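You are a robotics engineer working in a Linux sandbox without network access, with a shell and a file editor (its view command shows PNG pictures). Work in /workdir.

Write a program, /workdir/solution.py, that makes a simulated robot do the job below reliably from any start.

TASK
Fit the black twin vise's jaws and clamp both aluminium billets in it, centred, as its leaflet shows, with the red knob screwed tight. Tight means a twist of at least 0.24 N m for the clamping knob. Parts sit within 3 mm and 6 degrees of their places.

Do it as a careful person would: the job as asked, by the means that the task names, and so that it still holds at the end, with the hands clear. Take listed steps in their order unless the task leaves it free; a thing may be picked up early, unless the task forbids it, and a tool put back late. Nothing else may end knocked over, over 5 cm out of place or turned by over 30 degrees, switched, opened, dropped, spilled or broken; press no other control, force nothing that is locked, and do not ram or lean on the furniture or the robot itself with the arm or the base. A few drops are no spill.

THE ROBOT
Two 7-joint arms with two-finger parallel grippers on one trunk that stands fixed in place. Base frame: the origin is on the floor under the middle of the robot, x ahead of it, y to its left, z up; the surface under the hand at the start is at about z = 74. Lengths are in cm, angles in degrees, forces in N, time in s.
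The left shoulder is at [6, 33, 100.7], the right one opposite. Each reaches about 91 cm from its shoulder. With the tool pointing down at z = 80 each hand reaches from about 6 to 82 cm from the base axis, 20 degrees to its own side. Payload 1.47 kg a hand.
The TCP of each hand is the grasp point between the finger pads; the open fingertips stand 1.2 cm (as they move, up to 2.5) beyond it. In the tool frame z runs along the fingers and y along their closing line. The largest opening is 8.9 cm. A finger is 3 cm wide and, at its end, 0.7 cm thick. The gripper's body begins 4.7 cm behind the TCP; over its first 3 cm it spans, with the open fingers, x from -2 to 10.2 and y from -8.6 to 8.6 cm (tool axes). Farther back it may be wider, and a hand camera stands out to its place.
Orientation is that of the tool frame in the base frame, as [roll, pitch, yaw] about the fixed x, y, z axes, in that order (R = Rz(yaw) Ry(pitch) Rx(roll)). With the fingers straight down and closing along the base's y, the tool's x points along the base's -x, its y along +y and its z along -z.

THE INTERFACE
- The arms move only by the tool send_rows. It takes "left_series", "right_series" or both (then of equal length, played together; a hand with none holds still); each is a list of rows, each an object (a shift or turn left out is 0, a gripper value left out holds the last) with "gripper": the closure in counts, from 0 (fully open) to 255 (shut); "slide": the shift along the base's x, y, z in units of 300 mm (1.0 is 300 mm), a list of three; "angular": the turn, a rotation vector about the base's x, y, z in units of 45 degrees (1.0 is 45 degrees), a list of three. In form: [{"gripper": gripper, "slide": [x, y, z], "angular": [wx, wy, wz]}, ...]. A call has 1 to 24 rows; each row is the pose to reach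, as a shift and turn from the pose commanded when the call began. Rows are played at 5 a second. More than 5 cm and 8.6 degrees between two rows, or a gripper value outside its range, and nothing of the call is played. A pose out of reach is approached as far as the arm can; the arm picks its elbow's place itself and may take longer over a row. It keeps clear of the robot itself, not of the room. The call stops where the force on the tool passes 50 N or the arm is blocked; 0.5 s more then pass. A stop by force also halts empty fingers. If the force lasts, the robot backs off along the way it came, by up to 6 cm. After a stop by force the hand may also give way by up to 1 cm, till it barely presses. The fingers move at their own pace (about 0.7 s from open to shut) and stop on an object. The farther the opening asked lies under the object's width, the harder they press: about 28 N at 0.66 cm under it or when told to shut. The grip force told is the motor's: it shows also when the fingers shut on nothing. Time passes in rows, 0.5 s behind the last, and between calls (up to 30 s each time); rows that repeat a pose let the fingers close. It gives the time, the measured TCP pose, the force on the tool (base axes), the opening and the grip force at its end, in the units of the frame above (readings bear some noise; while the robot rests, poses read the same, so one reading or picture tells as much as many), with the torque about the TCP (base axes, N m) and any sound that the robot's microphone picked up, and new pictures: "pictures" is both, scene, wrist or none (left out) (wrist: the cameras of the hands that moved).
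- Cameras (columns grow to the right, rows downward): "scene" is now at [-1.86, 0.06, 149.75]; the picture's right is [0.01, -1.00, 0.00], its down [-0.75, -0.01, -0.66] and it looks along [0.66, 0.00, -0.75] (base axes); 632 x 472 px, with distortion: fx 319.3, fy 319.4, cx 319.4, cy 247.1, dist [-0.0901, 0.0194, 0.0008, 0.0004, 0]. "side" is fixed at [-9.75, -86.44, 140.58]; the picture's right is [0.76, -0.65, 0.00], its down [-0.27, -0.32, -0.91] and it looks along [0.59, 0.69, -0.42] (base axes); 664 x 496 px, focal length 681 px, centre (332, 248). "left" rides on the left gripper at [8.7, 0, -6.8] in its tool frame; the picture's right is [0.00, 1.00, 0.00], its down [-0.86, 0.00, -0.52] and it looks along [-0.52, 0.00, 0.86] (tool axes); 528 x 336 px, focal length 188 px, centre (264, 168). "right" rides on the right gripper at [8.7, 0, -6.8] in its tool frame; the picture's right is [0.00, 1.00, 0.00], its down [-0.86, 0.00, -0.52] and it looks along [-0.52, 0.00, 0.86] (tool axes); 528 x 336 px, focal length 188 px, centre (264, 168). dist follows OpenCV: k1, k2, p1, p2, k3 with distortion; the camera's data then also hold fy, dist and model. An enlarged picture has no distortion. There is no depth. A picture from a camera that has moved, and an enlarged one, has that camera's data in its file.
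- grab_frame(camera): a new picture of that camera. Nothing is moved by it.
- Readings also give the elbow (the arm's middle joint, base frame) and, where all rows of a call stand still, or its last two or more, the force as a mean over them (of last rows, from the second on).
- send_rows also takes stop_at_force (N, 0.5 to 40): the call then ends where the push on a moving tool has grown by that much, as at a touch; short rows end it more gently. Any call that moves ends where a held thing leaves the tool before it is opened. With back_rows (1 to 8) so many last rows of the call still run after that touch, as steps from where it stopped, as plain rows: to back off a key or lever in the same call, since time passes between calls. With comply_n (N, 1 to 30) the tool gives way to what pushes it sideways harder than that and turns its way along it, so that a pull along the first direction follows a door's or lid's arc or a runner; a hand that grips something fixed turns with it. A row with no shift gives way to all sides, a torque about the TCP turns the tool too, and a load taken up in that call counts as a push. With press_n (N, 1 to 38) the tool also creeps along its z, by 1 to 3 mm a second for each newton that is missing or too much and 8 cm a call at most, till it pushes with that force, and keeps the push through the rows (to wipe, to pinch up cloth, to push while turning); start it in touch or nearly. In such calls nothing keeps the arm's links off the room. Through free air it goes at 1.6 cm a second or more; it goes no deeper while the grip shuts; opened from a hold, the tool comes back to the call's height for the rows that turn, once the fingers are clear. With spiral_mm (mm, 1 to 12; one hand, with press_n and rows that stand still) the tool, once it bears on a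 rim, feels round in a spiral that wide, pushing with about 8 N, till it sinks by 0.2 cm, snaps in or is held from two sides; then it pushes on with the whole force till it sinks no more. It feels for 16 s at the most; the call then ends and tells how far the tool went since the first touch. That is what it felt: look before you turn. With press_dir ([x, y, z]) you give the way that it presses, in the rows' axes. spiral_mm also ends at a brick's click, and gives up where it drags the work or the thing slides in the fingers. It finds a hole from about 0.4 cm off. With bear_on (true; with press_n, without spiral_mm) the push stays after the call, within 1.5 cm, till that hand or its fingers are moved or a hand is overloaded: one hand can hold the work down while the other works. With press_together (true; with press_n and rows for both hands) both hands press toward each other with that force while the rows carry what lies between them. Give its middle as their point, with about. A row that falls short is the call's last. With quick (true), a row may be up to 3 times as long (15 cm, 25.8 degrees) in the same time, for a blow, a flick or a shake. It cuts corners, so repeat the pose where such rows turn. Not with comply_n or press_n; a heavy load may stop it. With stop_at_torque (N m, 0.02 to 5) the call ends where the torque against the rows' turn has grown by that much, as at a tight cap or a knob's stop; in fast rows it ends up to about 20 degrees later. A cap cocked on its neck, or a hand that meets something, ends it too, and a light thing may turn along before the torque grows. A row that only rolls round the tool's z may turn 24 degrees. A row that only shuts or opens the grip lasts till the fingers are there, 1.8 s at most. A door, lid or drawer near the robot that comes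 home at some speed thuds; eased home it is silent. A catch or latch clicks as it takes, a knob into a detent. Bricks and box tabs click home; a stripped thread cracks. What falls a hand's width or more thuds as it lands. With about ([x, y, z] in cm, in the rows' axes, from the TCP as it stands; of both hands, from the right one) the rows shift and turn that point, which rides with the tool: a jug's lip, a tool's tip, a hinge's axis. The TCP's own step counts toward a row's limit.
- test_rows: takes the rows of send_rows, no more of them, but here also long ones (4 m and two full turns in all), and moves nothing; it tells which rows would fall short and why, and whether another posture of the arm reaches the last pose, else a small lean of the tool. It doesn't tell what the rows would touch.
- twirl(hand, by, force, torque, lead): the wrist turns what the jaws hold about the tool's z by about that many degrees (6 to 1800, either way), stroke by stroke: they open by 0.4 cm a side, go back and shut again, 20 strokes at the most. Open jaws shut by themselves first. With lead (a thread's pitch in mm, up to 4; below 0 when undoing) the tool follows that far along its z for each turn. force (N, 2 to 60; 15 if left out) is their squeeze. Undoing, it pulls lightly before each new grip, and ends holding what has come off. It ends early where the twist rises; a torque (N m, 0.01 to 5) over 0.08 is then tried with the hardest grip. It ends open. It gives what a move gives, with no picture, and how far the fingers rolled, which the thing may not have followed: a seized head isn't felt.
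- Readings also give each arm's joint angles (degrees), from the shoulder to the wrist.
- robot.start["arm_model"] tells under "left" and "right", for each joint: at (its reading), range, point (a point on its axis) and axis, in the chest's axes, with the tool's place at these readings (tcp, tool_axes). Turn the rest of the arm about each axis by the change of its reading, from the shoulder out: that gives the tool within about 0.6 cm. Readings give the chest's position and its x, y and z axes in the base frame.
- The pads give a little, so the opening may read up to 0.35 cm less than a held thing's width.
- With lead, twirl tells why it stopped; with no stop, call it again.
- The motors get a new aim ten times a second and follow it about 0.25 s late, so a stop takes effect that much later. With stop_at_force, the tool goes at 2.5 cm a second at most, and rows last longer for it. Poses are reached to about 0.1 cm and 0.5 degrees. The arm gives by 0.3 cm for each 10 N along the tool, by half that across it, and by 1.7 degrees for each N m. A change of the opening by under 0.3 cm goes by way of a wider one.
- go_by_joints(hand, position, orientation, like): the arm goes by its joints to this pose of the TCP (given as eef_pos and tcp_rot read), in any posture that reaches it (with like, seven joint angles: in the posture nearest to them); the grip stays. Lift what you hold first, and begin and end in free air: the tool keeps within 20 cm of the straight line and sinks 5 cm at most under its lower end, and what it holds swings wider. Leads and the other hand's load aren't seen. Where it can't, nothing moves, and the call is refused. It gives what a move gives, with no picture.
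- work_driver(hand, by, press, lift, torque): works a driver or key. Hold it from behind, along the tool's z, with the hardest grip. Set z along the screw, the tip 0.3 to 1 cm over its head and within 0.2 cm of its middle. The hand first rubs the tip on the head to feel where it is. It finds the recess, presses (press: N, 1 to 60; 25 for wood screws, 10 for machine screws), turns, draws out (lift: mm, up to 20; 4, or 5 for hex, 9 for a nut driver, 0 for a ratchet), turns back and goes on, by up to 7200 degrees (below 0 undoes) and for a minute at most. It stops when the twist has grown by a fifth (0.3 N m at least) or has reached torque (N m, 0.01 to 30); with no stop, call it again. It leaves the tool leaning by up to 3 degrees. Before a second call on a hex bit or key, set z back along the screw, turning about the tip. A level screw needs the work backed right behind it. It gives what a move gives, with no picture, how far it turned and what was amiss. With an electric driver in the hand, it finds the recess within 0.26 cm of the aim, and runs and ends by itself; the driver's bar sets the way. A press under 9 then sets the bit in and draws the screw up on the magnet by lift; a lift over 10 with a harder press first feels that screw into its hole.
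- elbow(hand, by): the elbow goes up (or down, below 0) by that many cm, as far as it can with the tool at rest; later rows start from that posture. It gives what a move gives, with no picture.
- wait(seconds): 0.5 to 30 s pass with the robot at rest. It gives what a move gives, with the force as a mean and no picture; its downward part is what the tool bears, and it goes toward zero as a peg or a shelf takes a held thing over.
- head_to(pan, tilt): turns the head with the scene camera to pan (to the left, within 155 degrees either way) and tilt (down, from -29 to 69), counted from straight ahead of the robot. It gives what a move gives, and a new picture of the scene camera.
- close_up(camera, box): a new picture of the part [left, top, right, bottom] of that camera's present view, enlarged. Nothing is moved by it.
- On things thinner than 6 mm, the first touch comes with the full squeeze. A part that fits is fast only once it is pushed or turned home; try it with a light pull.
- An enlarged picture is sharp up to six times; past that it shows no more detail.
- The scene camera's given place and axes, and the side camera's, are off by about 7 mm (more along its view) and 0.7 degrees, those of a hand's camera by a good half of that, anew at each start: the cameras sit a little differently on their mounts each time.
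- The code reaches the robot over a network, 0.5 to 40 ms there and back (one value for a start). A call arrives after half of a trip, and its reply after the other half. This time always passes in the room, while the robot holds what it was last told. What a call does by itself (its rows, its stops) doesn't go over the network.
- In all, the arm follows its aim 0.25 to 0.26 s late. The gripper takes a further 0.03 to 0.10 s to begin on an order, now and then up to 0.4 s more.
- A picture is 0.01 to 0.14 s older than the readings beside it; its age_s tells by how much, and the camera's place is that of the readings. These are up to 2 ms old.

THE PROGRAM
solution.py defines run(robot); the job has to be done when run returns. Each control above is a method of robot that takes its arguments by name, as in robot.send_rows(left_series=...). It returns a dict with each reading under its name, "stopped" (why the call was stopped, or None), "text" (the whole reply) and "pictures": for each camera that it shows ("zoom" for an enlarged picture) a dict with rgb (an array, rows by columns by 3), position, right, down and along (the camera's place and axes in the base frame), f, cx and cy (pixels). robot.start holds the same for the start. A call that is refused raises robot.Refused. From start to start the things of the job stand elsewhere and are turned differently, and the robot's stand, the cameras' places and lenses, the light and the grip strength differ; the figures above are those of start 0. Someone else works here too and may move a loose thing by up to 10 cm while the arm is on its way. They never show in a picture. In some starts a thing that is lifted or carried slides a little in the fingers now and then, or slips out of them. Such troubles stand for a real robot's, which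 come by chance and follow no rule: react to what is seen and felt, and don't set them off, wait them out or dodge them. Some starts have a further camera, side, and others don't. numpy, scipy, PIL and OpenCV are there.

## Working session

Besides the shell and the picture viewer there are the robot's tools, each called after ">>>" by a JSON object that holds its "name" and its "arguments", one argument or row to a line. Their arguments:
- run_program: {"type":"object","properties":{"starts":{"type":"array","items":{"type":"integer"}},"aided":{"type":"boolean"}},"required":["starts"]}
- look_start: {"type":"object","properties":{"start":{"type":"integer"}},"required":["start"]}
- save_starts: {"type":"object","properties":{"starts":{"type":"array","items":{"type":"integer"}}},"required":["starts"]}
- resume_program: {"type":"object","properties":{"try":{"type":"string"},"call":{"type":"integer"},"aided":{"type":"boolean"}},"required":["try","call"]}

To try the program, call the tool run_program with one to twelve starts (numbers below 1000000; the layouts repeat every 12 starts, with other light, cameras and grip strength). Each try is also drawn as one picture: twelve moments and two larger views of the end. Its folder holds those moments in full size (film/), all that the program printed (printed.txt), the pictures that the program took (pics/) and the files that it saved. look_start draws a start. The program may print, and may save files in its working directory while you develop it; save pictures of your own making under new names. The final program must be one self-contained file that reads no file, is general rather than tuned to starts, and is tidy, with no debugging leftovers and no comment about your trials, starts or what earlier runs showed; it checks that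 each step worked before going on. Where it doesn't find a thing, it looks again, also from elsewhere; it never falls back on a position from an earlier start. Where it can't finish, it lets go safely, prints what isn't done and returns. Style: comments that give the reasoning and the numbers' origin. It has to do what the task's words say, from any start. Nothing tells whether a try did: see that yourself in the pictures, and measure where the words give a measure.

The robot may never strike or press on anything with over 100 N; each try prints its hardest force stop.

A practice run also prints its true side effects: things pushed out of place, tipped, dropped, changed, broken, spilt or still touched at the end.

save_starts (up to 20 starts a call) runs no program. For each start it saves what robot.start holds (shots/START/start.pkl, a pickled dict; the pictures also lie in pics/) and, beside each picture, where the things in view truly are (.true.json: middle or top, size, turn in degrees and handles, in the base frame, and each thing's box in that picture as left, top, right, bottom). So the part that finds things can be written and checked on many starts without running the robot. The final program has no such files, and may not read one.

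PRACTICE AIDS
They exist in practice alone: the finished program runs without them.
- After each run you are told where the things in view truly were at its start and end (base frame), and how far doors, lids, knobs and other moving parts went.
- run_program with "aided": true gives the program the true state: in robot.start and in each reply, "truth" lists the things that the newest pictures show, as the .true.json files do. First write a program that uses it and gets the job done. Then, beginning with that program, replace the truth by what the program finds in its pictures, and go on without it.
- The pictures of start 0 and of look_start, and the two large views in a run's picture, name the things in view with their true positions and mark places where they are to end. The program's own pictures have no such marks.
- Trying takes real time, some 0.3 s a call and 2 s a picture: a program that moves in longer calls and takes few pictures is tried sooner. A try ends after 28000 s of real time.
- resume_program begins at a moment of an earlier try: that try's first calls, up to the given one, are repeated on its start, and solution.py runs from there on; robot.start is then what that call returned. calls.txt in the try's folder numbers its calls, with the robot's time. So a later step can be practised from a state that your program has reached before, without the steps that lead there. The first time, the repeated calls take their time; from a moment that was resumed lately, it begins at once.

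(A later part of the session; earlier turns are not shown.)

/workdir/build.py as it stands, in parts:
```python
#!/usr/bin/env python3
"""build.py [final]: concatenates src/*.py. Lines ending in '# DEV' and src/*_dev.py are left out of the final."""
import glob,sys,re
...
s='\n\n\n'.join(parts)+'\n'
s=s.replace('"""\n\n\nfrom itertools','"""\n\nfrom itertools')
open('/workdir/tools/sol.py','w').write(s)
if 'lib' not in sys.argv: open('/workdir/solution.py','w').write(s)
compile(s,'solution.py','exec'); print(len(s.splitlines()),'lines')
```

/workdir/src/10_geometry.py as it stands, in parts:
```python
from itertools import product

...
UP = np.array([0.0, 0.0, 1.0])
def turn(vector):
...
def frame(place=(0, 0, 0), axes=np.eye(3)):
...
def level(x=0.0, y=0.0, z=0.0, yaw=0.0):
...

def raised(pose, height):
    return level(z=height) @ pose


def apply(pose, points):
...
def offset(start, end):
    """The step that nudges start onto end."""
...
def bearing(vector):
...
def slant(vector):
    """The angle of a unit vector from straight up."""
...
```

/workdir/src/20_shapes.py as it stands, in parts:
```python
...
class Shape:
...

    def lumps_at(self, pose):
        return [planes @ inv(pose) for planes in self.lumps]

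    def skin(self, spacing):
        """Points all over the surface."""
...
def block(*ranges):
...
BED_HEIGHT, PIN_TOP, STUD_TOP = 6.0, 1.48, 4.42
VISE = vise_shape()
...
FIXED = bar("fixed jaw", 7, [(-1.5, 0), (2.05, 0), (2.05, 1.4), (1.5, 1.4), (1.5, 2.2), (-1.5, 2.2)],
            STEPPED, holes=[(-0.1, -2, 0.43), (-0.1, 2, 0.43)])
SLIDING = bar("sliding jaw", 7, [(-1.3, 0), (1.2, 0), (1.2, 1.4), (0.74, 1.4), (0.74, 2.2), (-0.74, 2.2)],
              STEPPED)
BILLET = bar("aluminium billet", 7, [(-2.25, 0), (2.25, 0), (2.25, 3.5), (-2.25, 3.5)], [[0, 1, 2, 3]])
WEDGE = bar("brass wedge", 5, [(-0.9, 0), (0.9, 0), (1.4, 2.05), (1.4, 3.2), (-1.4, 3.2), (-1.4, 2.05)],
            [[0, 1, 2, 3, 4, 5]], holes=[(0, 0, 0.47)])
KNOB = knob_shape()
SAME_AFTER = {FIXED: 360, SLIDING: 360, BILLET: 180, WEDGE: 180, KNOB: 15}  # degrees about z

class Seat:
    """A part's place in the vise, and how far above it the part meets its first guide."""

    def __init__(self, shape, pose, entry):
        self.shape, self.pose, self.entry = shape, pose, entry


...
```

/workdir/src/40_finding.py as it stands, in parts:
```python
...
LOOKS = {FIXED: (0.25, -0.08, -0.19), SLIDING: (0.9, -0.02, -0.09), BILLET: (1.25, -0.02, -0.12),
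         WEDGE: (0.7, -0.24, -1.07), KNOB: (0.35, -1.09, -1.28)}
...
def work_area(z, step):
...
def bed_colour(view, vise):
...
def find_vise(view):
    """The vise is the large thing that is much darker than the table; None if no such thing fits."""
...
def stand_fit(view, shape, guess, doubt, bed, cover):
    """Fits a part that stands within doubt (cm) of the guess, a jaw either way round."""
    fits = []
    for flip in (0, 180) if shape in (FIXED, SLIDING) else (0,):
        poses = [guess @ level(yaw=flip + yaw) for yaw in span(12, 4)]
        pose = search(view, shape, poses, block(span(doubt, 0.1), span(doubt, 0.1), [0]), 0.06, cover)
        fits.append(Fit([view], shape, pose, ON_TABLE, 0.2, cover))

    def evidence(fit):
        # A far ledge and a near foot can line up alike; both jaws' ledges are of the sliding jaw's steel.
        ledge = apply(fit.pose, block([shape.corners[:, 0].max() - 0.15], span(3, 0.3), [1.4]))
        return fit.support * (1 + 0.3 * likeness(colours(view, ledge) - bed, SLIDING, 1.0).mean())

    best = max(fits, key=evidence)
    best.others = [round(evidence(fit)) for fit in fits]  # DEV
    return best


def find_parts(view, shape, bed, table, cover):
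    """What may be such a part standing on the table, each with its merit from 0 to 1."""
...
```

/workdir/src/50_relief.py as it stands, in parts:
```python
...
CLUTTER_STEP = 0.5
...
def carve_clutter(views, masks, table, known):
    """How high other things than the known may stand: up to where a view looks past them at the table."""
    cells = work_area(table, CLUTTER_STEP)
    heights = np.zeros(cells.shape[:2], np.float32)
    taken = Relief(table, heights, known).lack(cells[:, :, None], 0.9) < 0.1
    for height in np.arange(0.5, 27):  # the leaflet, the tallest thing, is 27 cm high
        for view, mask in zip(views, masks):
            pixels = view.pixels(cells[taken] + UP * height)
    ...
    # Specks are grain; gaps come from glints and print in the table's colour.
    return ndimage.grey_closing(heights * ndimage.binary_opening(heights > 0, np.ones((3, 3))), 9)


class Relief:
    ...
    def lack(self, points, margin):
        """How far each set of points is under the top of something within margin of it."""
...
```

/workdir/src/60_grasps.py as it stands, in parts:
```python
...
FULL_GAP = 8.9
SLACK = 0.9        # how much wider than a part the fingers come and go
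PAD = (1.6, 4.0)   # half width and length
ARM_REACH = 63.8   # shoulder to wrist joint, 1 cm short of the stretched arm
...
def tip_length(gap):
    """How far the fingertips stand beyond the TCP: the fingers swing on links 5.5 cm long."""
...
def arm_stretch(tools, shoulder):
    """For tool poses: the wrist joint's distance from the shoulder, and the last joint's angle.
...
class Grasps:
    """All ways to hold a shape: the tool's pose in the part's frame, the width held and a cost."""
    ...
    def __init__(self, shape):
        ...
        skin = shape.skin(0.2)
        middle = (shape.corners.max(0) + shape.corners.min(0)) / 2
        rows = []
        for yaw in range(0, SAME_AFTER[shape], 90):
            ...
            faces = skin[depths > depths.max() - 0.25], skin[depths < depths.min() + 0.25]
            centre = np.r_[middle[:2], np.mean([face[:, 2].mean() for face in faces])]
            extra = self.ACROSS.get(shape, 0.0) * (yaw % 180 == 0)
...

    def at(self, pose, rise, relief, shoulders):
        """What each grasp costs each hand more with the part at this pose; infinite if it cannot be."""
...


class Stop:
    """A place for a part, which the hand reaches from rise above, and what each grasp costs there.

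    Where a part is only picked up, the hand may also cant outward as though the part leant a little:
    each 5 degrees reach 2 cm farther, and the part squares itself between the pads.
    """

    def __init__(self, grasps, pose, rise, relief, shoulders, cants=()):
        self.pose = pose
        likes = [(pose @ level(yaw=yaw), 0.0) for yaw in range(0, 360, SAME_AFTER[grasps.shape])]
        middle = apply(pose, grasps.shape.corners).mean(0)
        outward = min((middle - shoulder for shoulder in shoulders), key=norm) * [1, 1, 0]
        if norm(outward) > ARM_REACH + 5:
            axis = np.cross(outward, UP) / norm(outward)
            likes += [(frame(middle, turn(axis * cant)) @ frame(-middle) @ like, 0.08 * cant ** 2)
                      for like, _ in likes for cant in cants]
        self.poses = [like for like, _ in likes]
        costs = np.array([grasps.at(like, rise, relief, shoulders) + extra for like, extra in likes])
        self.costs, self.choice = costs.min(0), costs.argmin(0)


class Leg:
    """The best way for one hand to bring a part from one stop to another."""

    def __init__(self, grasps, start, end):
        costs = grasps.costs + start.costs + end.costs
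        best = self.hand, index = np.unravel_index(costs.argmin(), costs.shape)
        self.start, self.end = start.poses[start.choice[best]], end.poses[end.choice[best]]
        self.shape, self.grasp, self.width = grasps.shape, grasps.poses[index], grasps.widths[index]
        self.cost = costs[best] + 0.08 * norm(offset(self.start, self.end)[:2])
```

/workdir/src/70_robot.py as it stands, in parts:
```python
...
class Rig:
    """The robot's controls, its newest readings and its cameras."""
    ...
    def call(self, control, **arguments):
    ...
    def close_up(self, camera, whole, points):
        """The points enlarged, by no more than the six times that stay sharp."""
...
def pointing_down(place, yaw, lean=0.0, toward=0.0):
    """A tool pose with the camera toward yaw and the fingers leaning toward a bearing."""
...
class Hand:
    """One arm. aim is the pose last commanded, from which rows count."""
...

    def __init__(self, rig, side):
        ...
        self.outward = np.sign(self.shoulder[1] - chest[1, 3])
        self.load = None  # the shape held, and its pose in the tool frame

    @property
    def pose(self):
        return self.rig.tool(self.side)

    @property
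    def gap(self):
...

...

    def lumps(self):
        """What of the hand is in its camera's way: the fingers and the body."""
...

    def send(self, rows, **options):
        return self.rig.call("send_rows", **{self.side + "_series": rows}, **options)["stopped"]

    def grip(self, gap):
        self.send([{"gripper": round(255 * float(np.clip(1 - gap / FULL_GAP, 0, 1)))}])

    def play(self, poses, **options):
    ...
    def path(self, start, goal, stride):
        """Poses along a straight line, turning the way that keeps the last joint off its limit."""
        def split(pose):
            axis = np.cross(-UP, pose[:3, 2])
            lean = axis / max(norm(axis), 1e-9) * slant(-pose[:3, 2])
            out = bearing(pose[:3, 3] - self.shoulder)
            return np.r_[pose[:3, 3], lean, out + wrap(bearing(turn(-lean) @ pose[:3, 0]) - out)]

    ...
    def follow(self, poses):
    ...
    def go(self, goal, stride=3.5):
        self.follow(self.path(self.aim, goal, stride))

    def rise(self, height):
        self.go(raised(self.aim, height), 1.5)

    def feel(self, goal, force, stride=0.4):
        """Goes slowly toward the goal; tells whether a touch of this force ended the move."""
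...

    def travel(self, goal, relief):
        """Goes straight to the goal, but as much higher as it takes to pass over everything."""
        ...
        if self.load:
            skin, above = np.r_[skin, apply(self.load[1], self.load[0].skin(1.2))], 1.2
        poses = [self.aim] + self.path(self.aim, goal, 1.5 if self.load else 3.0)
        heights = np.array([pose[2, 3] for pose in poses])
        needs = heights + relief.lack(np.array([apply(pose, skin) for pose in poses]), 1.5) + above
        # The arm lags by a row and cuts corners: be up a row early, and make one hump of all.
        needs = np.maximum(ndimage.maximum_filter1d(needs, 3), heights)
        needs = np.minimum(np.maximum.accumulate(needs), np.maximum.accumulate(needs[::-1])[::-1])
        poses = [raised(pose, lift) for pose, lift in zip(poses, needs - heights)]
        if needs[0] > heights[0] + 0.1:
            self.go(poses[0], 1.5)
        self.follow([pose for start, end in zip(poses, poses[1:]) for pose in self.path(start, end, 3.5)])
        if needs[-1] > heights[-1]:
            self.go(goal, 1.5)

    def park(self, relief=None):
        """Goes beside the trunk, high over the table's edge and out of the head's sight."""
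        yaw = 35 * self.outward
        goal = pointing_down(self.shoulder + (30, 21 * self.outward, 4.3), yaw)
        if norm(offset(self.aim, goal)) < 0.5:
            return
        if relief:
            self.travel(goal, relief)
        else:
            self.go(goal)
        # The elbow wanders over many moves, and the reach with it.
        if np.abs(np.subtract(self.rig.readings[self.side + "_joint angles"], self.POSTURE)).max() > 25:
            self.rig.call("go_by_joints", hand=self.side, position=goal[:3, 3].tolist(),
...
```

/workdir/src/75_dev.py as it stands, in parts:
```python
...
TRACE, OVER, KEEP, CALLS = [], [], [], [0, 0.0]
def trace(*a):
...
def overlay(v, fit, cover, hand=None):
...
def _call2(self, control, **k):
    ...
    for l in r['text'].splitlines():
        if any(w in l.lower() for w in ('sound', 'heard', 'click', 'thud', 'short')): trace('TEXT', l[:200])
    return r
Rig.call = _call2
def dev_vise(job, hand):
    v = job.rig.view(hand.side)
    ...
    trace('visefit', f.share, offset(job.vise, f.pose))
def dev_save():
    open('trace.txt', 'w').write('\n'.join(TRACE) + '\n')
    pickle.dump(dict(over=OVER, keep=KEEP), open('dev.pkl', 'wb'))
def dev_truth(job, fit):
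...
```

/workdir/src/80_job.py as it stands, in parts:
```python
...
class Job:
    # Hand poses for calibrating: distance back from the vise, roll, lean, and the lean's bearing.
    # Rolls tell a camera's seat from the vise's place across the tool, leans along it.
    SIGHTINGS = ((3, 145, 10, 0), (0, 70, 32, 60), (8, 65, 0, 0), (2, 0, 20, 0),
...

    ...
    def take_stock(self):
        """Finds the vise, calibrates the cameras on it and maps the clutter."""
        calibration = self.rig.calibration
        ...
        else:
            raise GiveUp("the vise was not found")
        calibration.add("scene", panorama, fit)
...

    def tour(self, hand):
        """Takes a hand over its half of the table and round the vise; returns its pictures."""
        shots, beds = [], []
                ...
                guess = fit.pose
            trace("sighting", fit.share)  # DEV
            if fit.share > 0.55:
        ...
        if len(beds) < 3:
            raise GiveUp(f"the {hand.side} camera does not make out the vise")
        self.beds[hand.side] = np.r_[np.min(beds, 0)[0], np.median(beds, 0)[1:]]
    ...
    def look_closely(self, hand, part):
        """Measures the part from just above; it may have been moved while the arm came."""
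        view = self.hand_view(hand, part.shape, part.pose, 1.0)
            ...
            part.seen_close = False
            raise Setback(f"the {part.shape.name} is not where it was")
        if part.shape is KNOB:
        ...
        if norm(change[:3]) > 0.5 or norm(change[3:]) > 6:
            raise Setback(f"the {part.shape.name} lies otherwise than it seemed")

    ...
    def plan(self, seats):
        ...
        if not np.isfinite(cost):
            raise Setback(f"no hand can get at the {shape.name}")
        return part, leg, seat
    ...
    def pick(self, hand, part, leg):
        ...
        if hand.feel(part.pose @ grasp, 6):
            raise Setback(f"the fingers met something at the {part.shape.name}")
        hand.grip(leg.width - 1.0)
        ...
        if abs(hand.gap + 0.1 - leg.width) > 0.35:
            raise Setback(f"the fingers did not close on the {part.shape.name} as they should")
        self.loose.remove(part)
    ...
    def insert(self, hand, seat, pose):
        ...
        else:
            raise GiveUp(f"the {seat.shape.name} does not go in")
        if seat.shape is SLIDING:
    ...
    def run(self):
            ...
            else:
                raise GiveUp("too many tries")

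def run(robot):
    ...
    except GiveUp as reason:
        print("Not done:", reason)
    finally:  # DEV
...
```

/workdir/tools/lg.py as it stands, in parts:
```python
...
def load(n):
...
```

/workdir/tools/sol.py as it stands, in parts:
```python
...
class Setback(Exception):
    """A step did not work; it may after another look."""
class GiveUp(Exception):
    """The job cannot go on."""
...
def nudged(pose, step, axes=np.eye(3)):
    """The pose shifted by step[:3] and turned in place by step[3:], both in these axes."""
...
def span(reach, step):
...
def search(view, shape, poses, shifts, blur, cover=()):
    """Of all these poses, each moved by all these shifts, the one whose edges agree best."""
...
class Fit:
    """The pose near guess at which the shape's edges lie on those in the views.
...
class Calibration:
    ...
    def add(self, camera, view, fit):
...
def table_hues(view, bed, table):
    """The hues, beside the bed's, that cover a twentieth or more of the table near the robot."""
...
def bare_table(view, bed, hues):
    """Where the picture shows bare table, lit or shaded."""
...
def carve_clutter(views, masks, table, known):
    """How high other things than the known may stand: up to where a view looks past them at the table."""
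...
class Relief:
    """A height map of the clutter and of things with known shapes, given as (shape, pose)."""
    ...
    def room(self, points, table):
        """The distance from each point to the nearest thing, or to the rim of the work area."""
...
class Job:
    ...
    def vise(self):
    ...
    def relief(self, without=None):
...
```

```bash
cd /workdir && cp -r src src_v1 && python3 - <<'E'
import re
def sub(f,a,b,n=1):
    t=open(f).read(); assert t.count(a)>=1,(f,a); open(f,'w').write(t.replace(a,b,n))
# shapes
f='src/20_shapes.py'
t=open(f).read(); t=t[:t.index('class Seat:')]+'''def twins(shape):
    """The moves, in its own frame, that leave a part as it was."""
    moves = [level(yaw=yaw) for yaw in range(0, 360, SAME_AFTER[shape])]
    if shape is BILLET:
        moves += [move @ about(shape.middle, (0, 180, 0)) for move in moves]
    return moves


def rests(shape):
    """The different ways in which a part can lie on the plane z = 0, upright first."""
    planes = np.unique(ConvexHull(shape.corners).equations.round(4), axis=0)
    weight, found = shape.skin(0.3).mean(0), []
    for plane in planes[np.argsort(planes[:, 2])]:
        down, height = plane[:3], -plane @ np.r_[weight, 1]
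        steady = (planes @ np.r_[weight + height * down, 1]).max() < 0.01
        if steady and all(-(rest @ twin)[2, :3] @ down < 0.95 for rest in found for twin in twins(shape)):
            found.append(frame(UP * height, turn(swing(down, -UP))) @ frame(-weight))
    return found


class Seat:
    """A part's place in the vise.

    entry is how far above it the part meets its first guide, proud how far above it the part may come
    to bear and still be past that guide.
    """

    def __init__(self, shape, pose, entry, proud):
        self.shape, self.pose, self.entry, self.proud = shape, pose, entry, proud


def both_ends(shape, pose, entry, proud):
    return [Seat(shape, level(yaw=yaw) @ pose, entry, proud) for yaw in (0, 180)]


# The leaflet's steps. The fixed jaws go over the pins, the sliding jaws between the rim and the collar
# (0.29 high), the billets between the jaws' lips. The wedge need not go all the way: the knob drives it
# home. The knob's thread takes 0.26 under the stud's top, and is tight six turns lower.
STEPS = [both_ends(FIXED, level(x=-9.0), PIN_TOP, 0.25),
         both_ends(SLIDING, level(x=2.16), 0.45, 0.16),
         both_ends(BILLET, level(x=5.13, z=1.4), 0.8, 0.25),
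         [Seat(WEDGE, level(z=0.5), STUD_TOP, 0.5)],
         [Seat(KNOB, level(z=3.4), STUD_TOP - 3.4, 0.92)]]
'''
open(f,'w').write(t)
sub(f,'''    def lumps_at(self, pose):''','''    @property
    def middle(self):
        return (self.corners.max(0) + self.corners.min(0)) / 2

    def lumps_at(self, pose):''')
f='src/10_geometry.py'
sub(f,'''def raised(pose''','''def about(point, vector):
    return frame(point, turn(vector)) @ frame(-point)


def swing(start, end):
    """The shortest turn that takes one unit vector onto another."""
    axis = np.cross(start, end) + (0, 1e-9, 0)
    return axis / norm(axis) * np.degrees(np.arctan2(norm(axis), start @ end))


def raised(pose''')
sub(f,'from itertools import product','from copy import copy\nfrom itertools import product')
sub('build.py','''s=s.replace('"""\\n\\n\\nfrom itertools','"""\\n\\nfrom itertools')''','''s=s.replace('"""\\n\\n\\nfrom copy','"""\\n\\nfrom copy')''')
# relief
f='src/50_relief.py'
sub(f,'''    return ndimage.grey_closing(heights * ndimage.binary_opening(heights > 0, np.ones((3, 3))), 9)
''','''    heights = ndimage.grey_closing(heights * ndimage.binary_opening(heights > 0, np.ones((3, 3))), 9)
    # No view gets past the leaflets, but they lean back from their feet by 1 in 2.
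    for before, row in zip(heights, heights[1:]):
        row[row > 20] = np.minimum(row, np.maximum(before, 3) + 2 * CLUTTER_STEP)[row > 20]
    return heights
''')
# grasps
f='src/60_grasps.py'
sub(f,'''        middle = (shape.corners.max(0) + shape.corners.min(0)) / 2
        rows = []''','''        rows = []''')
sub(f,'np.r_[middle[:2], np.mean','np.r_[shape.middle[:2], np.mean')
sub(f,'''    def at(self, pose, rise''','''    def only(self, pose, gap):
        """The one grasp that a hand already has."""
        one = copy(self)
        one.poses, one.costs = pose[None], np.zeros(1)
        one.widths = self.widths[[np.abs(self.widths - gap).argmin()]]
        return one

    def at(self, pose, rise''')
t=open(f).read(); t=t[:t.index('class Stop:')]+'''class Stop:
    """A place for a part, which the hand reaches from rise above, and what each grasp costs there.

    Where a part is only picked up, the hand may also cant outward as though the part leant a little:
    each 5 degrees reach 2 cm farther, and the part squares itself between the pads.
    """

    def __init__(self, grasps, pose, rise, relief, shoulders, cants=(), seat=None):
        self.seat, self.middle = seat, apply(pose, grasps.shape.middle)
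        outward = min((self.middle - shoulder for shoulder in shoulders), key=norm) * [1, 1, 0]
        axis = np.cross(outward, UP) / norm(outward)
        cants = (0, *cants) if norm(outward) > ARM_REACH + 5 else (0,)
        self.ways, costs = [], []
        for twin, cant in product(twins(grasps.shape), cants):
            tilt = about(self.middle, axis * cant)
            self.ways.append((pose @ twin, tilt))
            costs.append(grasps.at(tilt @ pose @ twin, rise, relief, shoulders) + 0.08 * cant ** 2)
        self.costs, self.choice = np.min(costs, 0), np.argmin(costs, 0)


class Leg:
    """The best way for one hand to bring a part from one stop to another."""

    def __init__(self, grasps, start, end):
        costs = grasps.costs + start.costs + end.costs
        best = self.hand, index = np.unravel_index(costs.argmin(), costs.shape)
        (self.start, tilt), (self.end, _) = start.ways[start.choice[best]], end.ways[end.choice[best]]
        self.grasp = inv(self.start) @ tilt @ self.start @ grasps.poses[index]
        self.closing, self.width = grasps.poses[index, :3, 1], grasps.widths[index]
        self.seat, self.cost = end.seat, costs[best] + 0.08 * norm((start.middle - end.middle)[:2])
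'''
open(f,'w').write(t)
# robot
f='src/70_robot.py'
sub(f,'''        return self.rig.call("send_rows", **{self.side + "_series": rows}, **options)["stopped"]
''','''        reply = self.rig.call("send_rows", **{self.side + "_series": rows}, **options)
        return reply["stopped"] or ("out of reach" if "out of reach" in reply["text"] else None)
''')
sub(f,'''            axis = np.cross(-UP, pose[:3, 2])
            lean = axis / max(norm(axis), 1e-9) * slant(-pose[:3, 2])
            out = bearing(pose[:3, 3] - self.shoulder)
''','''            lean, out = swing(-UP, pose[:3, 2]), bearing(pose[:3, 3] - self.shoulder)
''')
t=open(f).read(); a=t.index('        poses = [self.aim] + self.path(self.aim, goal, 1.5 if'); b=t.index('    def park(')
t=t[:a]+'''        poses = [self.aim] + self.path(self.aim, goal, 1.5 if self.load else 3.0)
        for _ in range(2):  # raising a pose costs reach, and drawing it in may call for raising it
            poses = [self.drawn_in(pose) for pose in poses]
            heights = np.array([pose[2, 3] for pose in poses])
            needs = heights + relief.lack(np.array([apply(pose, skin) for pose in poses]), 1.5) + above
            # The arm lags by a row and cuts corners: be up a row early, and make one hump of all.
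            needs = np.maximum(ndimage.maximum_filter1d(needs, 3), heights)
            needs = np.minimum(np.maximum.accumulate(needs), np.maximum.accumulate(needs[::-1])[::-1])
            poses = [raised(pose, lift) for pose, lift in zip(poses, needs - heights)]
        if norm(offset(self.aim, poses[0])) > 0.1:
            self.go(poses[0], 1.5)
        self.follow([pose for start, end in zip(poses, poses[1:]) for pose in self.path(start, end, 3.5)])
        if norm(offset(self.aim, goal)) > 0.01:
            self.go(goal, 1.5)

'''+t[b:]
open(f,'w').write(t)
sub(f,'''    def travel(self''','''    def drawn_in(self, pose):
        """The pose, moved toward the shoulder if the arm would be too short for it."""
        out = (pose[:3, 3] - self.shoulder) * [1, 1, 0]
        short = max(arm_stretch(pose, self.shoulder)[0] - ARM_REACH - 0.5, 0)
        return frame(-1.1 * short * out / norm(out)) @ pose

    def travel(self''')
sub(f,'''        self.go(raised(self.aim, height), 1.5)''','''        self.go(self.drawn_in(raised(self.aim, height)), 1.5)''')
E
grep -h "STOP" runs/012*/trace.txt runs/00[89]*/trace.txt runs/010*/trace.txt | sed -E 's/^[0-9]+ [0-9]+s //; s/row [0-9]+/row N/' | sort | uniq -c; python3 - <<'E'
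import pickle,glob
s=set()
for f in glob.glob('/workdir/runs/00[1-6]*/log.pkl'):
    for l in pickle.load(open(f,'rb')):
        if isinstance(l,dict):
            r=l.get('read',{})
            if r.get('stopped'): s.add(r['stopped'])
print(s)
E
grep -rh "as was asked" runs/*/printed.txt runs/*/trace.txt | head -2
```

```text
      6 STOP send_rows stopped in row N (left hand): it sank and bears again, or is held from two sides; the commanded pose is now the measured one
      3 STOP send_rows stopped in row N (right hand): it sank and bears again, or is held from two sides; the commanded pose is now the measured one
      4 STOP twirl the twist at the wrist rose to the torque asked for
set()
[0, 0, -4] 46.0 [48.1, -30.04, 75.22] [-180.0, 0.1, 0.1] [0.3, 0.0, 1.6] stopped in row 1 (right hand): the force on the tool changed by as much as was asked; the commanded pose now lies on the row's line, as far along as the tool got
[0, 0, -4] 49.8 [47.97, -30.05, 75.88] [-180.0, 0.1, 0.1] [-0.1, -0.9, 1.1] stopped in row 1 (right hand): the force on the tool changed by as much as was asked; the commanded pose now lies on the row's line, as far along as the tool got
```

```bash
cd /workdir && python3 - <<'E'
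def sub(f,a,b,n=1):
    t=open(f).read(); assert t.count(a)>=1,(f,a); open(f,'w').write(t.replace(a,b,n))
f='src/70_robot.py'
sub(f,'''        self.load = None  # the shape held, and its pose in the tool frame
''','''        self.load, self.held = None, None  # the shape in the fingers, and its pose in the tool frame
        self.gap_asked = FULL_GAP
''')
sub(f,'''    @property
    def force(self):
        return np.array(self.rig.readings[self.side + "_wrist_force"])
''','''    @property
    def holding(self):
        return self.load is not None and self.gap > self.gap_asked + SQUEEZE / 2
''')
sub(f,'''    def send(self, rows''','''    def look(self, points, margin):
        """A close-up of the points and of what lies within margin of them."""
        around = points[:, None] + block(*[(-margin, margin)] * 3)
        return self.rig.close_up(self.side, self.rig.view(self.side), around.reshape(-1, 3))

    def send(self, rows''')
sub(f,'''    def grip(self, gap):
''','''    def grip(self, gap):
        self.gap_asked = gap
''')
sub(f,'apply(self.load[1], self.load[0].skin(1.2))','apply(self.held, self.load.skin(1.2))')
sub(f,'''    def drawn_in(self''','''    def feel_round(self):
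        """Presses down lightly and circles, 3 mm wide at most, till the load drops into its guide."""
        self.send([{}] * 3, press_n=10, spiral_mm=3, press_dir=[0, 0, -1])
        self.aim = self.pose

    def release(self):
        self.grip(self.gap + SLACK)
        self.load = None
        self.rise(5)

    def drawn_in(self''')
sub('src/60_grasps.py','PAD = (1.6','SQUEEZE = 1.0      # how much narrower than a part they are told to be: their full force\nPAD = (1.6')
f='src/40_finding.py'
sub(f,'''    for flip in (0, 180) if shape in (FIXED, SLIDING) else (0,):
        poses = [guess @ level(yaw=flip + yaw) for yaw in span(12, 4)]
''','''    for flip in (0, 180) if shape in (FIXED, SLIDING) and slant(guess[:, 2]) < 5 else (0,):
        poses = [about(guess[:3, 3], UP * (flip + yaw)) @ guess for yaw in span(12, 4)]
''')
t=open('src/75_dev.py').read()
a=t.index('def dev_vise'); b=t.index('def dev_save')
t=t[:a]+'''STATE = []
def dev_state(bench):
    STATE.append(dict(call=CALLS[0], vise=bench.vise, clutter=bench.clutter, beds=dict(bench.beds), mounts=dict(bench.rig.calibration.mounts), loose=[(p.shape.name, p.pose) for p in bench.loose], filled=[(s.shape.name, s.pose) for s in bench.filled]))
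def dev_force(hand):
    return np.array(hand.rig.readings[hand.side + "_wrist_force"])
'''+t[b:].replace('dict(over=OVER, keep=KEEP)','dict(over=OVER, keep=KEEP, state=STATE, hunts=HUNTS)')+'HUNTS = []\n'
t=t.replace("'thud', 'short')","'thud', 'short', 'slid', 'slip', 'left the')")
open('src/75_dev.py','w').write(t)
E
cat > src/80_bench.py <<'E'
# ---------------------------------------------------------------------------
# Keeping track of what is where
# ---------------------------------------------------------------------------

class Part:
    """A loose part. It is astray if it lies where or how the head's search does not find it."""

    def __init__(self, shape, pose, astray=False):
        self.shape, self.pose, self.astray = shape, pose, astray
        self.seen_close = False


class Bench:
    """What is known of the table, and the ways to look at it."""

    # Hand poses for calibrating: distance back from the vise, roll, lean, and the lean's bearing.
    # Rolls tell a camera's seat from the vise's place across the tool, leans along it.
    SIGHTINGS = ((3, 145, 10, 0), (0, 70, 32, 60), (8, 65, 0, 0), (2, 0, 20, 0),
                 (0, -70, 32, -60), (3, -110, 10, 0))

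    def __init__(self, rig, hands):
        self.rig, self.hands = rig, hands
        self.beds = {}  # the bed's colour in each camera
        self.clutter = None
        self.loose, self.filled = [], []  # parts and seats

    @property
    def vise(self):
        return self.rig.calibration.vise

    @property
    def table(self):
        return self.vise[2, 3] - BED_HEIGHT

    def things(self, without=None):
        return ([(VISE, self.vise)] + [(seat.shape, self.vise @ seat.pose) for seat in self.filled]
                + [(part.shape, part.pose) for part in self.loose if part is not without])

    def lumps(self, without=None):
        return [lump for shape, pose in self.things(without) for lump in shape.lumps_at(pose)]

    def relief(self, without=None):
        return Relief(self.table, self.clutter, self.things(without))

    def open_seats(self, step):
        return [seat for seat in step if seat not in self.filled]

    def parts(self, shape):
        return [part for part in self.loose if part.shape is shape]

    def take_stock(self):
        """Finds the vise, calibrates the cameras on it and maps the clutter."""
        calibration = self.rig.calibration
        for hand in self.hands:
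            hand.grip(FULL_GAP)
            hand.park()
        for pan in (0, 12, -12):
            self.rig.call("head_to", pan=pan, tilt=47)
            panorama = self.rig.panorama()
            fit = find_vise(panorama)
            if fit:
                break
        else:
            raise GiveUp("the vise was not found")
        calibration.add("scene", panorama, fit)
        self.beds["scene"] = bed_colour(panorama, fit.pose)
        shots = [("scene", panorama, panorama.pose)]
        for hand in self.hands:
            shots += self.tour(hand)
        for camera, view, carrier in shots:
            view.pose = carrier @ calibration.mounts[camera]
        trace("vise", offset(level(68, -3, 80, 90), self.vise), calibration.misses)  # DEV
        self.find_loose(panorama)
        hues = table_hues(panorama, self.beds["scene"], self.table)
        masks = [bare_table(view, self.beds[camera], hues) for camera, view, _ in shots]
        for mask in masks[1:]:
            mask[len(mask) * 5 // 6:] = 0  # the gripper's body mirrors the table
        self.clutter = carve_clutter([view for _, view, _ in shots], masks, self.table, self.things())

    def tour(self, hand):
        """Takes a hand over its half of the table and round the vise; returns its pictures."""
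        shots, beds = [], []
        for x, y in ((56, 38), (74, 24), (58, 22)):
            hand.go(hand.drawn_in(pointing_down((x, y * hand.outward, self.table + 26), 0, 25)))
            shots.append((hand.side, self.rig.view(hand.side), hand.pose))
        out = bearing(self.vise[:3, 3] - hand.shoulder)
        for back, roll, lean, toward in self.SIGHTINGS:
            place = self.vise[:3, 3] - back * turn(UP * out)[:, 0]
            hand.go(hand.drawn_in(pointing_down(place, out + roll, lean, out + toward) @ level(z=-13)))
            whole = self.rig.view(hand.side)
            shots.append((hand.side, whole, hand.pose))
            guess = search(whole, VISE, [raised(self.vise, z) for z in span(2.5, 0.5)],
                           block(span(3.6, 0.15), span(3.6, 0.15), [0]), 0.1, hand.lumps())
            halves = [apply(guess, block(half, (-4.5, 4.5), (0, 1.5))) for half in ((-11.5, 0.5), (-0.5, 11.5))]
            views = [whole] + [self.rig.close_up(hand.side, whole, half) for half in halves]
            for reach in (0.4, 0.12):
                fit = Fit(views, VISE, guess, (1, 1, 1, 1.5, 1.5, 2), reach, hand.lumps())
                guess = fit.pose
            trace("sighting", fit.share)  # DEV
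            if fit.share > 0.55:
                self.rig.calibration.add(hand.side, whole, fit)
                beds.append(bed_colour(whole, fit.pose))
        hand.go(frame((-8, 0, 8)) @ hand.aim)
        hand.park()
        if len(beds) < 3:
            raise GiveUp(f"the {hand.side} camera does not make out the vise")
        self.beds[hand.side] = np.r_[np.min(beds, 0)[0], np.median(beds, 0)[1:]]
        return shots

    def find_loose(self, view):
        """Renews the list of loose parts from the head's view, keeping closer measures that still hold."""
        measured = [part for part in self.loose if part.seen_close and not part.astray]
        self.loose = [part for part in self.loose if part.astray]
        cover = self.lumps()
        for step in STEPS:
            shape = step[0].shape
            count = len(self.open_seats(step)) - len(self.parts(shape))
            fits = find_parts(view, shape, self.beds["scene"], self.table, cover) if count > 0 else []
            for fit in sorted(fits, key=lambda fit: -fit.merit)[:count]:
                trace("found", shape.name, fit.merit, fit.others, offset(np.eye(4), fit.pose)[[0, 1, 5]])  # DEV
                if fit.merit > 0.46:
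                    same = [part for part in measured if part.shape is shape
                            and (np.abs(mismatch(shape, part.pose, fit.pose)) < np.repeat([0.6, 7], 3)).all()]
                    self.loose.append(same[0] if same else Part(shape, fit.pose))

    def survey(self):
        relief = self.relief()
        for hand in self.hands:
            hand.park(relief)
        self.find_loose(self.rig.panorama())

    def look_closely(self, hand, part):
        """Measures the part from just above; it may have been moved while the arm came."""
        view = hand.look(apply(part.pose, part.shape.corners), 1.0)
        cover = self.lumps(part) + hand.lumps()
        fit = stand_fit(view, part.shape, part.pose, 0.8, self.beds[hand.side], cover)
        change = offset(part.pose, fit.pose)
        trace("close", fit.share, fit.others, change); overlay(view, fit, cover)  # DEV
        if fit.share < 0.35:
            part.seen_close = part.astray = False
            raise Setback(f"the {part.shape.name} is not where it was")
        if part.shape is KNOB and abs(part.pose[2, 2]) > 0.99:
            change[5] = 0  # it is round
        part.pose, part.seen_close = nudged(part.pose, change), True
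        if norm(change[:3]) > 0.5 or norm(change[3:]) > 6:
            raise Setback(f"the {part.shape.name} lies otherwise than it seemed")

    def check_seat(self, hand, seat):
        """Makes sure that the part just let go sits in its place."""
        shape, pose = seat.shape, self.vise @ seat.pose
        view = hand.look(apply(pose, shape.corners), 1.0)
        cover = self.lumps() + hand.lumps()
        guess = search(view, shape, [pose], block(span(0.8, 0.05), span(0.8, 0.05), [0]), 0.05, cover)
        fit = Fit([view], shape, guess, (0.3, 0.3, 0.2, 2, 2, 3), 0.3, cover)
        trace("placed", shape.name, fit.share, mismatch(shape, pose, fit.pose), dev_truth(self, fit)); overlay(view, fit, cover)  # DEV
        self.filled.append(seat)
E
cat > src/90_job.py <<'E'
# ---------------------------------------------------------------------------
# The job
# ---------------------------------------------------------------------------

class Job:
    HOVER = 6.0   # height of the close look over a grasp
    REGRIP = 3.0  # what setting a part down on the way costs, beside the two grasps

    def __init__(self, robot):
        self.rig = Rig(robot)
        self.hands = [Hand(self.rig, side) for side in ("left", "right")]
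        self.shoulders = [hand.shoulder for hand in self.hands]
        self.grasps = {shape: Grasps(shape) for shape in LOOKS}
        self.bench = Bench(self.rig, self.hands)

    # -- planning -----------------------------------------------------------

    def plan(self, part, seats):
        """The first leg of the best way to one of the seats, over stops on the table if need be."""
        grasps, relief = self.grasps[part.shape], self.bench.relief(part)
        cants = () if part.shape is KNOB else (4, 8)
        start = Stop(grasps, part.pose, self.HOVER, relief, self.shoulders, cants)
        ends = [Stop(grasps, self.bench.vise @ seat.pose, seat.entry + 1, relief, self.shoulders, seat=seat)
                for seat in seats]
        if part.shape is KNOB:
            # Turning needs the tool on the knob's axis, and the fingertips above the billets.
            tips = grasps.poses[:, 2, 3] - tip_length(grasps.widths)
            ends[0].costs[:, (grasps.poses[:, 2, 2] > -0.999) | (tips < 1.9)] = np.inf
        onward = dict.fromkeys(ends, 0.0)

        def best_from(stop):
            legs = [Leg(grasps, stop, end, rest) for end, rest in onward.items()]
            return min(legs, key=lambda leg: leg.cost)

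        if best_from(start).cost > 10:  # a roomy, upright grasp at both ends costs 2 to 8
            stops = [Stop(grasps, pose, self.HOVER, relief, self.shoulders)
                     for pose in self.free_places(part.shape, part.pose, relief)]
            for stop in stops * 3:  # a part on its head is righted by quarter turns
                onward[stop] = best_from(stop).cost + self.REGRIP
        return best_from(start)

    def free_places(self, shape, pose, relief):
        """Poses on bare table, in easy reach and near the way from this pose, to set a part down in."""
        cells = work_area(self.bench.table, 1.0).reshape(-1, 3)
        crowding = 4 * np.maximum(9 - relief.room(cells, self.bench.table), 0)
        detour = norm(cells - pose[:3, 3], axis=1) + norm(cells - self.bench.vise[:3, 3], axis=1)
        for shoulder in self.shoulders:
            strain = 4 * np.maximum(norm((cells - shoulder)[:, :2], axis=1) - ARM_REACH - 3, 0)
            place = cells[np.argmin(crowding + strain + 0.2 * detour)]
            for rest in rests(shape)[:1 if slant(pose[:, 2]) < 20 else None]:
                for yaw in range(0, 360, 45):
                    yield level(*place, yaw) @ rest

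    # -- the part in the fingers --------------------------------------------

    def measure_grasp(self, hand, part, leg):
        """How the part sits in the fingers, while it still lies there: its height is known then."""
        closing = hand.pose[:3, 1]
        along = np.cross(closing, UP) / norm(closing[:2])
        axes = np.c_[along, closing, np.cross(along, closing)]
        # The pads have squared and centred it; if that has tipped it, it has risen a little.
        squaring = swing(part.pose[:3, :3] @ leg.closing, closing)
        guess = about(apply(part.pose, part.shape.middle), squaring) @ part.pose
        corners = apply(guess, part.shape.corners)
        depths = (corners - hand.pose[:3, 3]) @ closing
        sunk = apply(part.pose, part.shape.corners)[:, 2].min() - corners[:, 2].min()
        guess = frame(UP * sunk - closing * (depths.max() + depths.min()) / 2) @ guess
        view = hand.look(apply(guess, part.shape.corners), 0.8)
        fit = Fit([view], part.shape, guess, (0.1, 0.005, 0.005, 0.05, 0.05, 0.05), 0.2, hand.lumps(), axes)
        trace("grasp", fit.share, offset(inv(hand.pose) @ guess, inv(hand.pose) @ fit.pose)[:3], sunk, dev_truth(self, fit)); overlay(view, fit, hand.lumps(), hand)  # DEV
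        hand.load, hand.held = part.shape, inv(hand.pose) @ fit.pose

    def measure_slip(self, hand):
        """Checks the load. Its weight may have drawn it down the pads, or, more rarely, swung it."""
        shape, guess, axes, cover = hand.load, hand.pose @ hand.held, hand.pose[:3, :3], hand.lumps()
        if not hand.holding:
            raise Setback(f"the {shape.name} has slipped out of the fingers")
        view = hand.look(apply(guess, shape.corners), 1.2)
        slid = search(view, shape, [guess], block([0], [0], span(1.0, 0.05) - 0.6), 0.05, cover)
        slid = Fit([view], shape, slid, (0.03, 0.005, 0.2, 0.05, 0.7, 0.05), 0.2, cover, axes)
        poses = [about(hand.pose[:3, 3], axes[:, 1] * pitch) @ guess for pitch in span(40, 4)]
        swung = search(view, shape, poses, block(span(1.2, 0.1), [0], span(1.2, 0.1)) @ axes.T, 0.06, cover)
        swung = Fit([view], shape, swung, (0.2, 0.005, 0.2, 0.05, 4, 0.05), 0.2, cover, axes)
        fit = swung if swung.share > 1.3 * slid.share and swung.support > 1.3 * slid.support else slid
        trace("held", fit.share, offset(hand.held, inv(hand.pose) @ fit.pose)[[0, 2, 4]], hand.gap, dev_truth(self, fit), "sw", swung.share / slid.share, swung.support / slid.support, offset(hand.held, inv(hand.pose) @ swung.pose)[[0, 2, 4]]); overlay(view, fit, cover, hand)  # DEV
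        change = offset(guess, fit.pose)
        if fit.share > 0.3 and (norm(change[:3]) > 0.12 or norm(change[3:]) > 3):  # less is noise
            hand.held = inv(hand.pose) @ fit.pose
            return norm(change[3:])
        return 0.0

    # -- handling -----------------------------------------------------------

    def pick(self, hand, part, leg):
        part.pose = leg.start
        hand.grip(leg.width + SLACK)
        hand.travel(raised(part.pose @ leg.grasp, self.HOVER), self.bench.relief())
        self.bench.look_closely(hand, part)
        if hand.feel(part.pose @ leg.grasp, 6):
            raise Setback(f"the fingers met something at the {part.shape.name}")
        hand.grip(leg.width - SQUEEZE)
        trace("gripped", hand.gap, dev_force(hand), offset(hand.aim, hand.pose))  # DEV
        if abs(hand.gap - leg.width) > 0.45:  # the knob is 0.3 wider over its ribs
            raise Setback(f"the fingers did not close on the {part.shape.name} as they should")
        self.bench.loose.remove(part)
        self.measure_grasp(hand, part, leg)
        hand.rise(4.5)  # over any other part, wherever it may have been moved
        if not hand.holding:
            raise Setback(f"the {part.shape.name} did not come along")

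    def set_down(self, hand, pose):
        hand.travel(raised(pose, 2.0) @ inv(hand.held), self.bench.relief())
        self.measure_slip(hand)
        hand.go(raised(pose, 1.0) @ inv(hand.held), 1.0)
        hand.feel(raised(hand.aim, -2.0), 3, 0.25)
        self.bench.loose.append(Part(hand.load, pose, astray=abs(pose[2, 2] - 1) > 0.1))
        hand.release()

    def insert(self, hand, seat, pose):
        """Lowers the load into its guides. They have less play than the aim is good for, 0.1 cm."""
        def proud():
            return (hand.pose @ hand.held)[2, 3] - pose[2, 3] > seat.proud

        hand.travel(raised(pose, seat.entry + 1.2) @ inv(hand.held), self.bench.relief())
        for across in (0, 0.1, -0.1, 0.2, -0.2, 0.3, -0.3) if seat.shape is BILLET else (0, 0.1, -0.1):
            if self.measure_slip(hand) > 8:
                raise Setback(f"the {seat.shape.name} has turned in the fingers")
            tool = pose @ level(x=across) @ inv(hand.held)
            hand.go(raised(tool, seat.entry + 0.4), 1.0)
            touched = hand.feel(raised(tool, -0.6), 6, 0.25)
            trace("down", across, touched, offset(np.eye(4), inv(pose) @ hand.pose @ hand.held), dev_force(hand))  # DEV
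            # Circling would drag a billet along the jaws, where nothing holds it.
            if proud() and hand.holding and seat.shape is not BILLET:
                hand.feel_round()
                trace("spiral", offset(np.eye(4), inv(pose) @ hand.pose @ hand.held), dev_force(hand))  # DEV
            if hand.holding and not proud():
                return
            hand.rise(raised(tool, seat.entry + 1.0)[2, 3] - hand.aim[2, 3])
        raise Setback(f"the {seat.shape.name} does not go in")

    def tighten(self, hand):
        """Screws the knob down the M8 stud, to half again the twist that counts as tight."""
        for _ in range(5):  # a call makes up to three turns
            reply = self.rig.call("twirl", hand=hand.side, by=1800, force=25, torque=0.36, lead=1.25)
            hand.aim, hand.load = hand.pose, None
            trace("twirl", reply.get("fingers rolled"), reply["stopped"], hand.pose[:3, 3], hand.gap)  # DEV
            if reply["stopped"]:
                return "torque asked for" in reply["stopped"]
        return False

    def bring(self, seats):
        """Brings a part to one of the seats, or one leg nearer to it."""
        shape = seats[0].shape
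        dev_state(self.bench)  # DEV
        if not self.bench.parts(shape):
            raise GiveUp(f"no {shape.name} is to be found")
        plans = [(part, self.plan(part, seats)) for part in self.bench.parts(shape)]
        part, leg = min(plans, key=lambda plan: plan[1].cost)
        trace("plan", shape.name, leg.cost, leg.hand, leg.width, slant(-(leg.start @ leg.grasp)[:3, 2]), leg.start[:3, 3], leg.end[:3, 3])  # DEV
        if not np.isfinite(leg.cost):
            raise GiveUp(f"no hand can get at the {shape.name}")
        hand = self.hands[leg.hand]
        self.pick(hand, part, leg)
        if not leg.seat:
            self.set_down(hand, leg.end)
            return
        self.insert(hand, leg.seat, leg.end)
        if shape is SLIDING:
            # Back against the stud's collar, it leaves the billet the most room.
            hand.feel(frame(-0.4 * leg.end[:3, 0]) @ hand.aim, 5, 0.1)
            trace("slid", offset(np.eye(4), inv(leg.end) @ hand.pose @ hand.held), dev_force(hand))  # DEV
        if shape is KNOB:
            self.tighten(hand)
        hand.release()
        self.bench.check_seat(hand, leg.seat)

    def empty(self, hand):
        """Frees a hand after a setback: what it still holds is put back on the table."""
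        if hand.holding:
            grasps, relief = self.grasps[hand.load].only(inv(hand.held), hand.gap), self.bench.relief()
            stops = [Stop(grasps, pose, 2, relief, [hand.shoulder])
                     for pose in self.free_places(hand.load, hand.pose @ hand.held, relief)]
            stop = min(stops, key=lambda stop: stop.costs[0, 0])
            self.set_down(hand, stop.ways[stop.choice[0, 0]][0])
        elif not hand.parked:
            hand.release()

    def run(self):
        self.bench.take_stock()
        for step in STEPS:
            for _ in range(10):
                try:
                    self.bring(self.bench.open_seats(step))
                except Setback as setback:
                    print("Setback:", str(setback)[:150])
                    trace("SETBACK", setback, [(t["name"], t["centre"], t["tilt"]) for t in self.rig.readings.get("truth", []) if t["name"] == step[0].shape.name])  # DEV
                    for hand in self.hands:
                        self.empty(hand)
                self.bench.survey()
                if not self.bench.open_seats(step):
                    break
            else:
                raise GiveUp("too many tries")


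def run(robot):
    try:
        Job(robot).run()
    except GiveUp as reason:
        print("Not done:", reason)
    finally:  # DEV
        dev_save()  # DEV
E
rm src/80_job.py
python3 - <<'E'
def sub(f,a,b,n=1):
    t=open(f).read(); assert t.count(a)>=1,(f,a); open(f,'w').write(t.replace(a,b,n))
f='/workdir/src/70_robot.py'
sub(f,'''        self.load, self.held = None''','''        # Beside the trunk, high over the table's edge and out of the head's sight.
        self.home = pointing_down(self.shoulder + (30, 21 * self.outward, 4.3), 35 * self.outward)
        self.load, self.held = None''')
t=open(f).read(); t=t[:t.index('    def park(')]+'''    def park(self, relief=None):
        if self.parked:
            return
        if relief:
            self.travel(self.home, relief)
        else:
            self.go(self.home)
        # The elbow wanders over many moves, and the reach with it.
        if np.abs(np.subtract(self.rig.readings[self.side + "_joint angles"], self.POSTURE)).max() > 25:
            self.rig.call("go_by_joints", hand=self.side, position=self.home[:3, 3].tolist(),
                          orientation=[180, 0, float(bearing(self.home[:, 0]))], like=list(self.POSTURE))
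'''
open(f,'w').write(t)
sub(f,'''    def lumps(self):''','''    @property
    def parked(self):
        return norm(offset(self.aim, self.home)) < 0.5

    def lumps(self):''')
sub(f,'''        self.follow(self.path(self.aim, goal, stride))''','''        self.follow([self.drawn_in(pose) for pose in self.path(self.aim, goal, stride)])''')
sub(f,'self.go(self.drawn_in(raised(self.aim, height)), 1.5)','self.go(raised(self.aim, height), 1.5)')
f='/workdir/src/60_grasps.py'
sub(f,'def __init__(self, grasps, start, end):','def __init__(self, grasps, start, end, onward):')
sub(f,'costs[best] + 0.08 * norm((start.middle - end.middle)[:2])','costs[best] + 0.08 * norm((start.middle - end.middle)[:2]) + onward')
sub(f,'from one stop to another."""','from one stop to another, from which the rest costs onward."""')
sub('/workdir/src/20_shapes.py','def rests(shape)','''def mismatch(shape, pose, other):
    """The step from a part's pose to the nearest twin of another, in the part's axes."""
    steps = [offset(np.eye(4), inv(pose) @ other @ twin) for twin in twins(shape)]
    return min(steps, key=norm) * [1, 1, 1, 1, 1, shape is not KNOB]


def upright(shape, pose):
    return any(slant((pose @ twin)[:, 2]) < 20 for twin in twins(shape))


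def rests(shape)''')
f='/workdir/src/90_job.py'
sub(f,'slant(pose[:, 2]) < 20','upright(shape, pose)')
sub(f,'astray=abs(pose[2, 2] - 1) > 0.1','astray=not upright(hand.load, pose)')
E
python3 build.py lib && cd tools && python3 - <<'E'
from off import *
for sh in LOOKS:
    print(sh.name,[(np.round(-r[2,:3],2).tolist(), round(apply(r,sh.corners)[:,2].min(),3)) for r in rests(sh)])
E
```

```text
1408 lines
fixed jaw [([0.0, -0.0, -1.0], np.float64(-0.0)), ([-1.0, -0.0, -0.0], np.float64(0.0)), ([0.0, -1.0, -0.0], np.float64(-0.0)), ([0.0, 1.0, -0.0], np.float64(-0.0)), ([1.0, -0.0, -0.0], np.float64(0.0)), ([0.82, -0.0, 0.57], np.float64(0.0)), ([0.0, -0.0, 1.0], np.float64(-0.0))]
sliding jaw [([0.0, -0.0, -1.0], np.float64(-0.0)), ([0.0, -1.0, -0.0], np.float64(-0.0)), ([1.0, -0.0, -0.0], np.float64(0.0)), ([0.0, 1.0, -0.0], np.float64(-0.0)), ([-0.97, -0.0, 0.25], np.float64(-0.0)), ([0.87, -0.0, 0.5], np.float64(-0.0)), ([0.0, -0.0, 1.0], np.float64(-0.0))]
aluminium billet [([0.0, -0.0, -1.0], np.float64(-0.0)), ([-1.0, -0.0, -0.0], np.float64(0.0)), ([0.0, -1.0, -0.0], np.float64(-0.0))]
brass wedge [([0.0, -0.0, -1.0], np.float64(-0.0)), ([-0.97, -0.0, -0.24], np.float64(0.0)), ([0.0, -1.0, -0.0], np.float64(-0.0)), ([0.0, -0.0, 1.0], np.float64(-0.0))]
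clamping knob [([0.0, -0.0, -1.0], np.float64(-0.0)), ([-0.96, 0.15, -0.23], np.float64(-0.0)), ([0.0, -0.0, 1.0], np.float64(-0.0))]
```

```bash
cd /workdir && python3 build.py
```

```text
1408 lines
```

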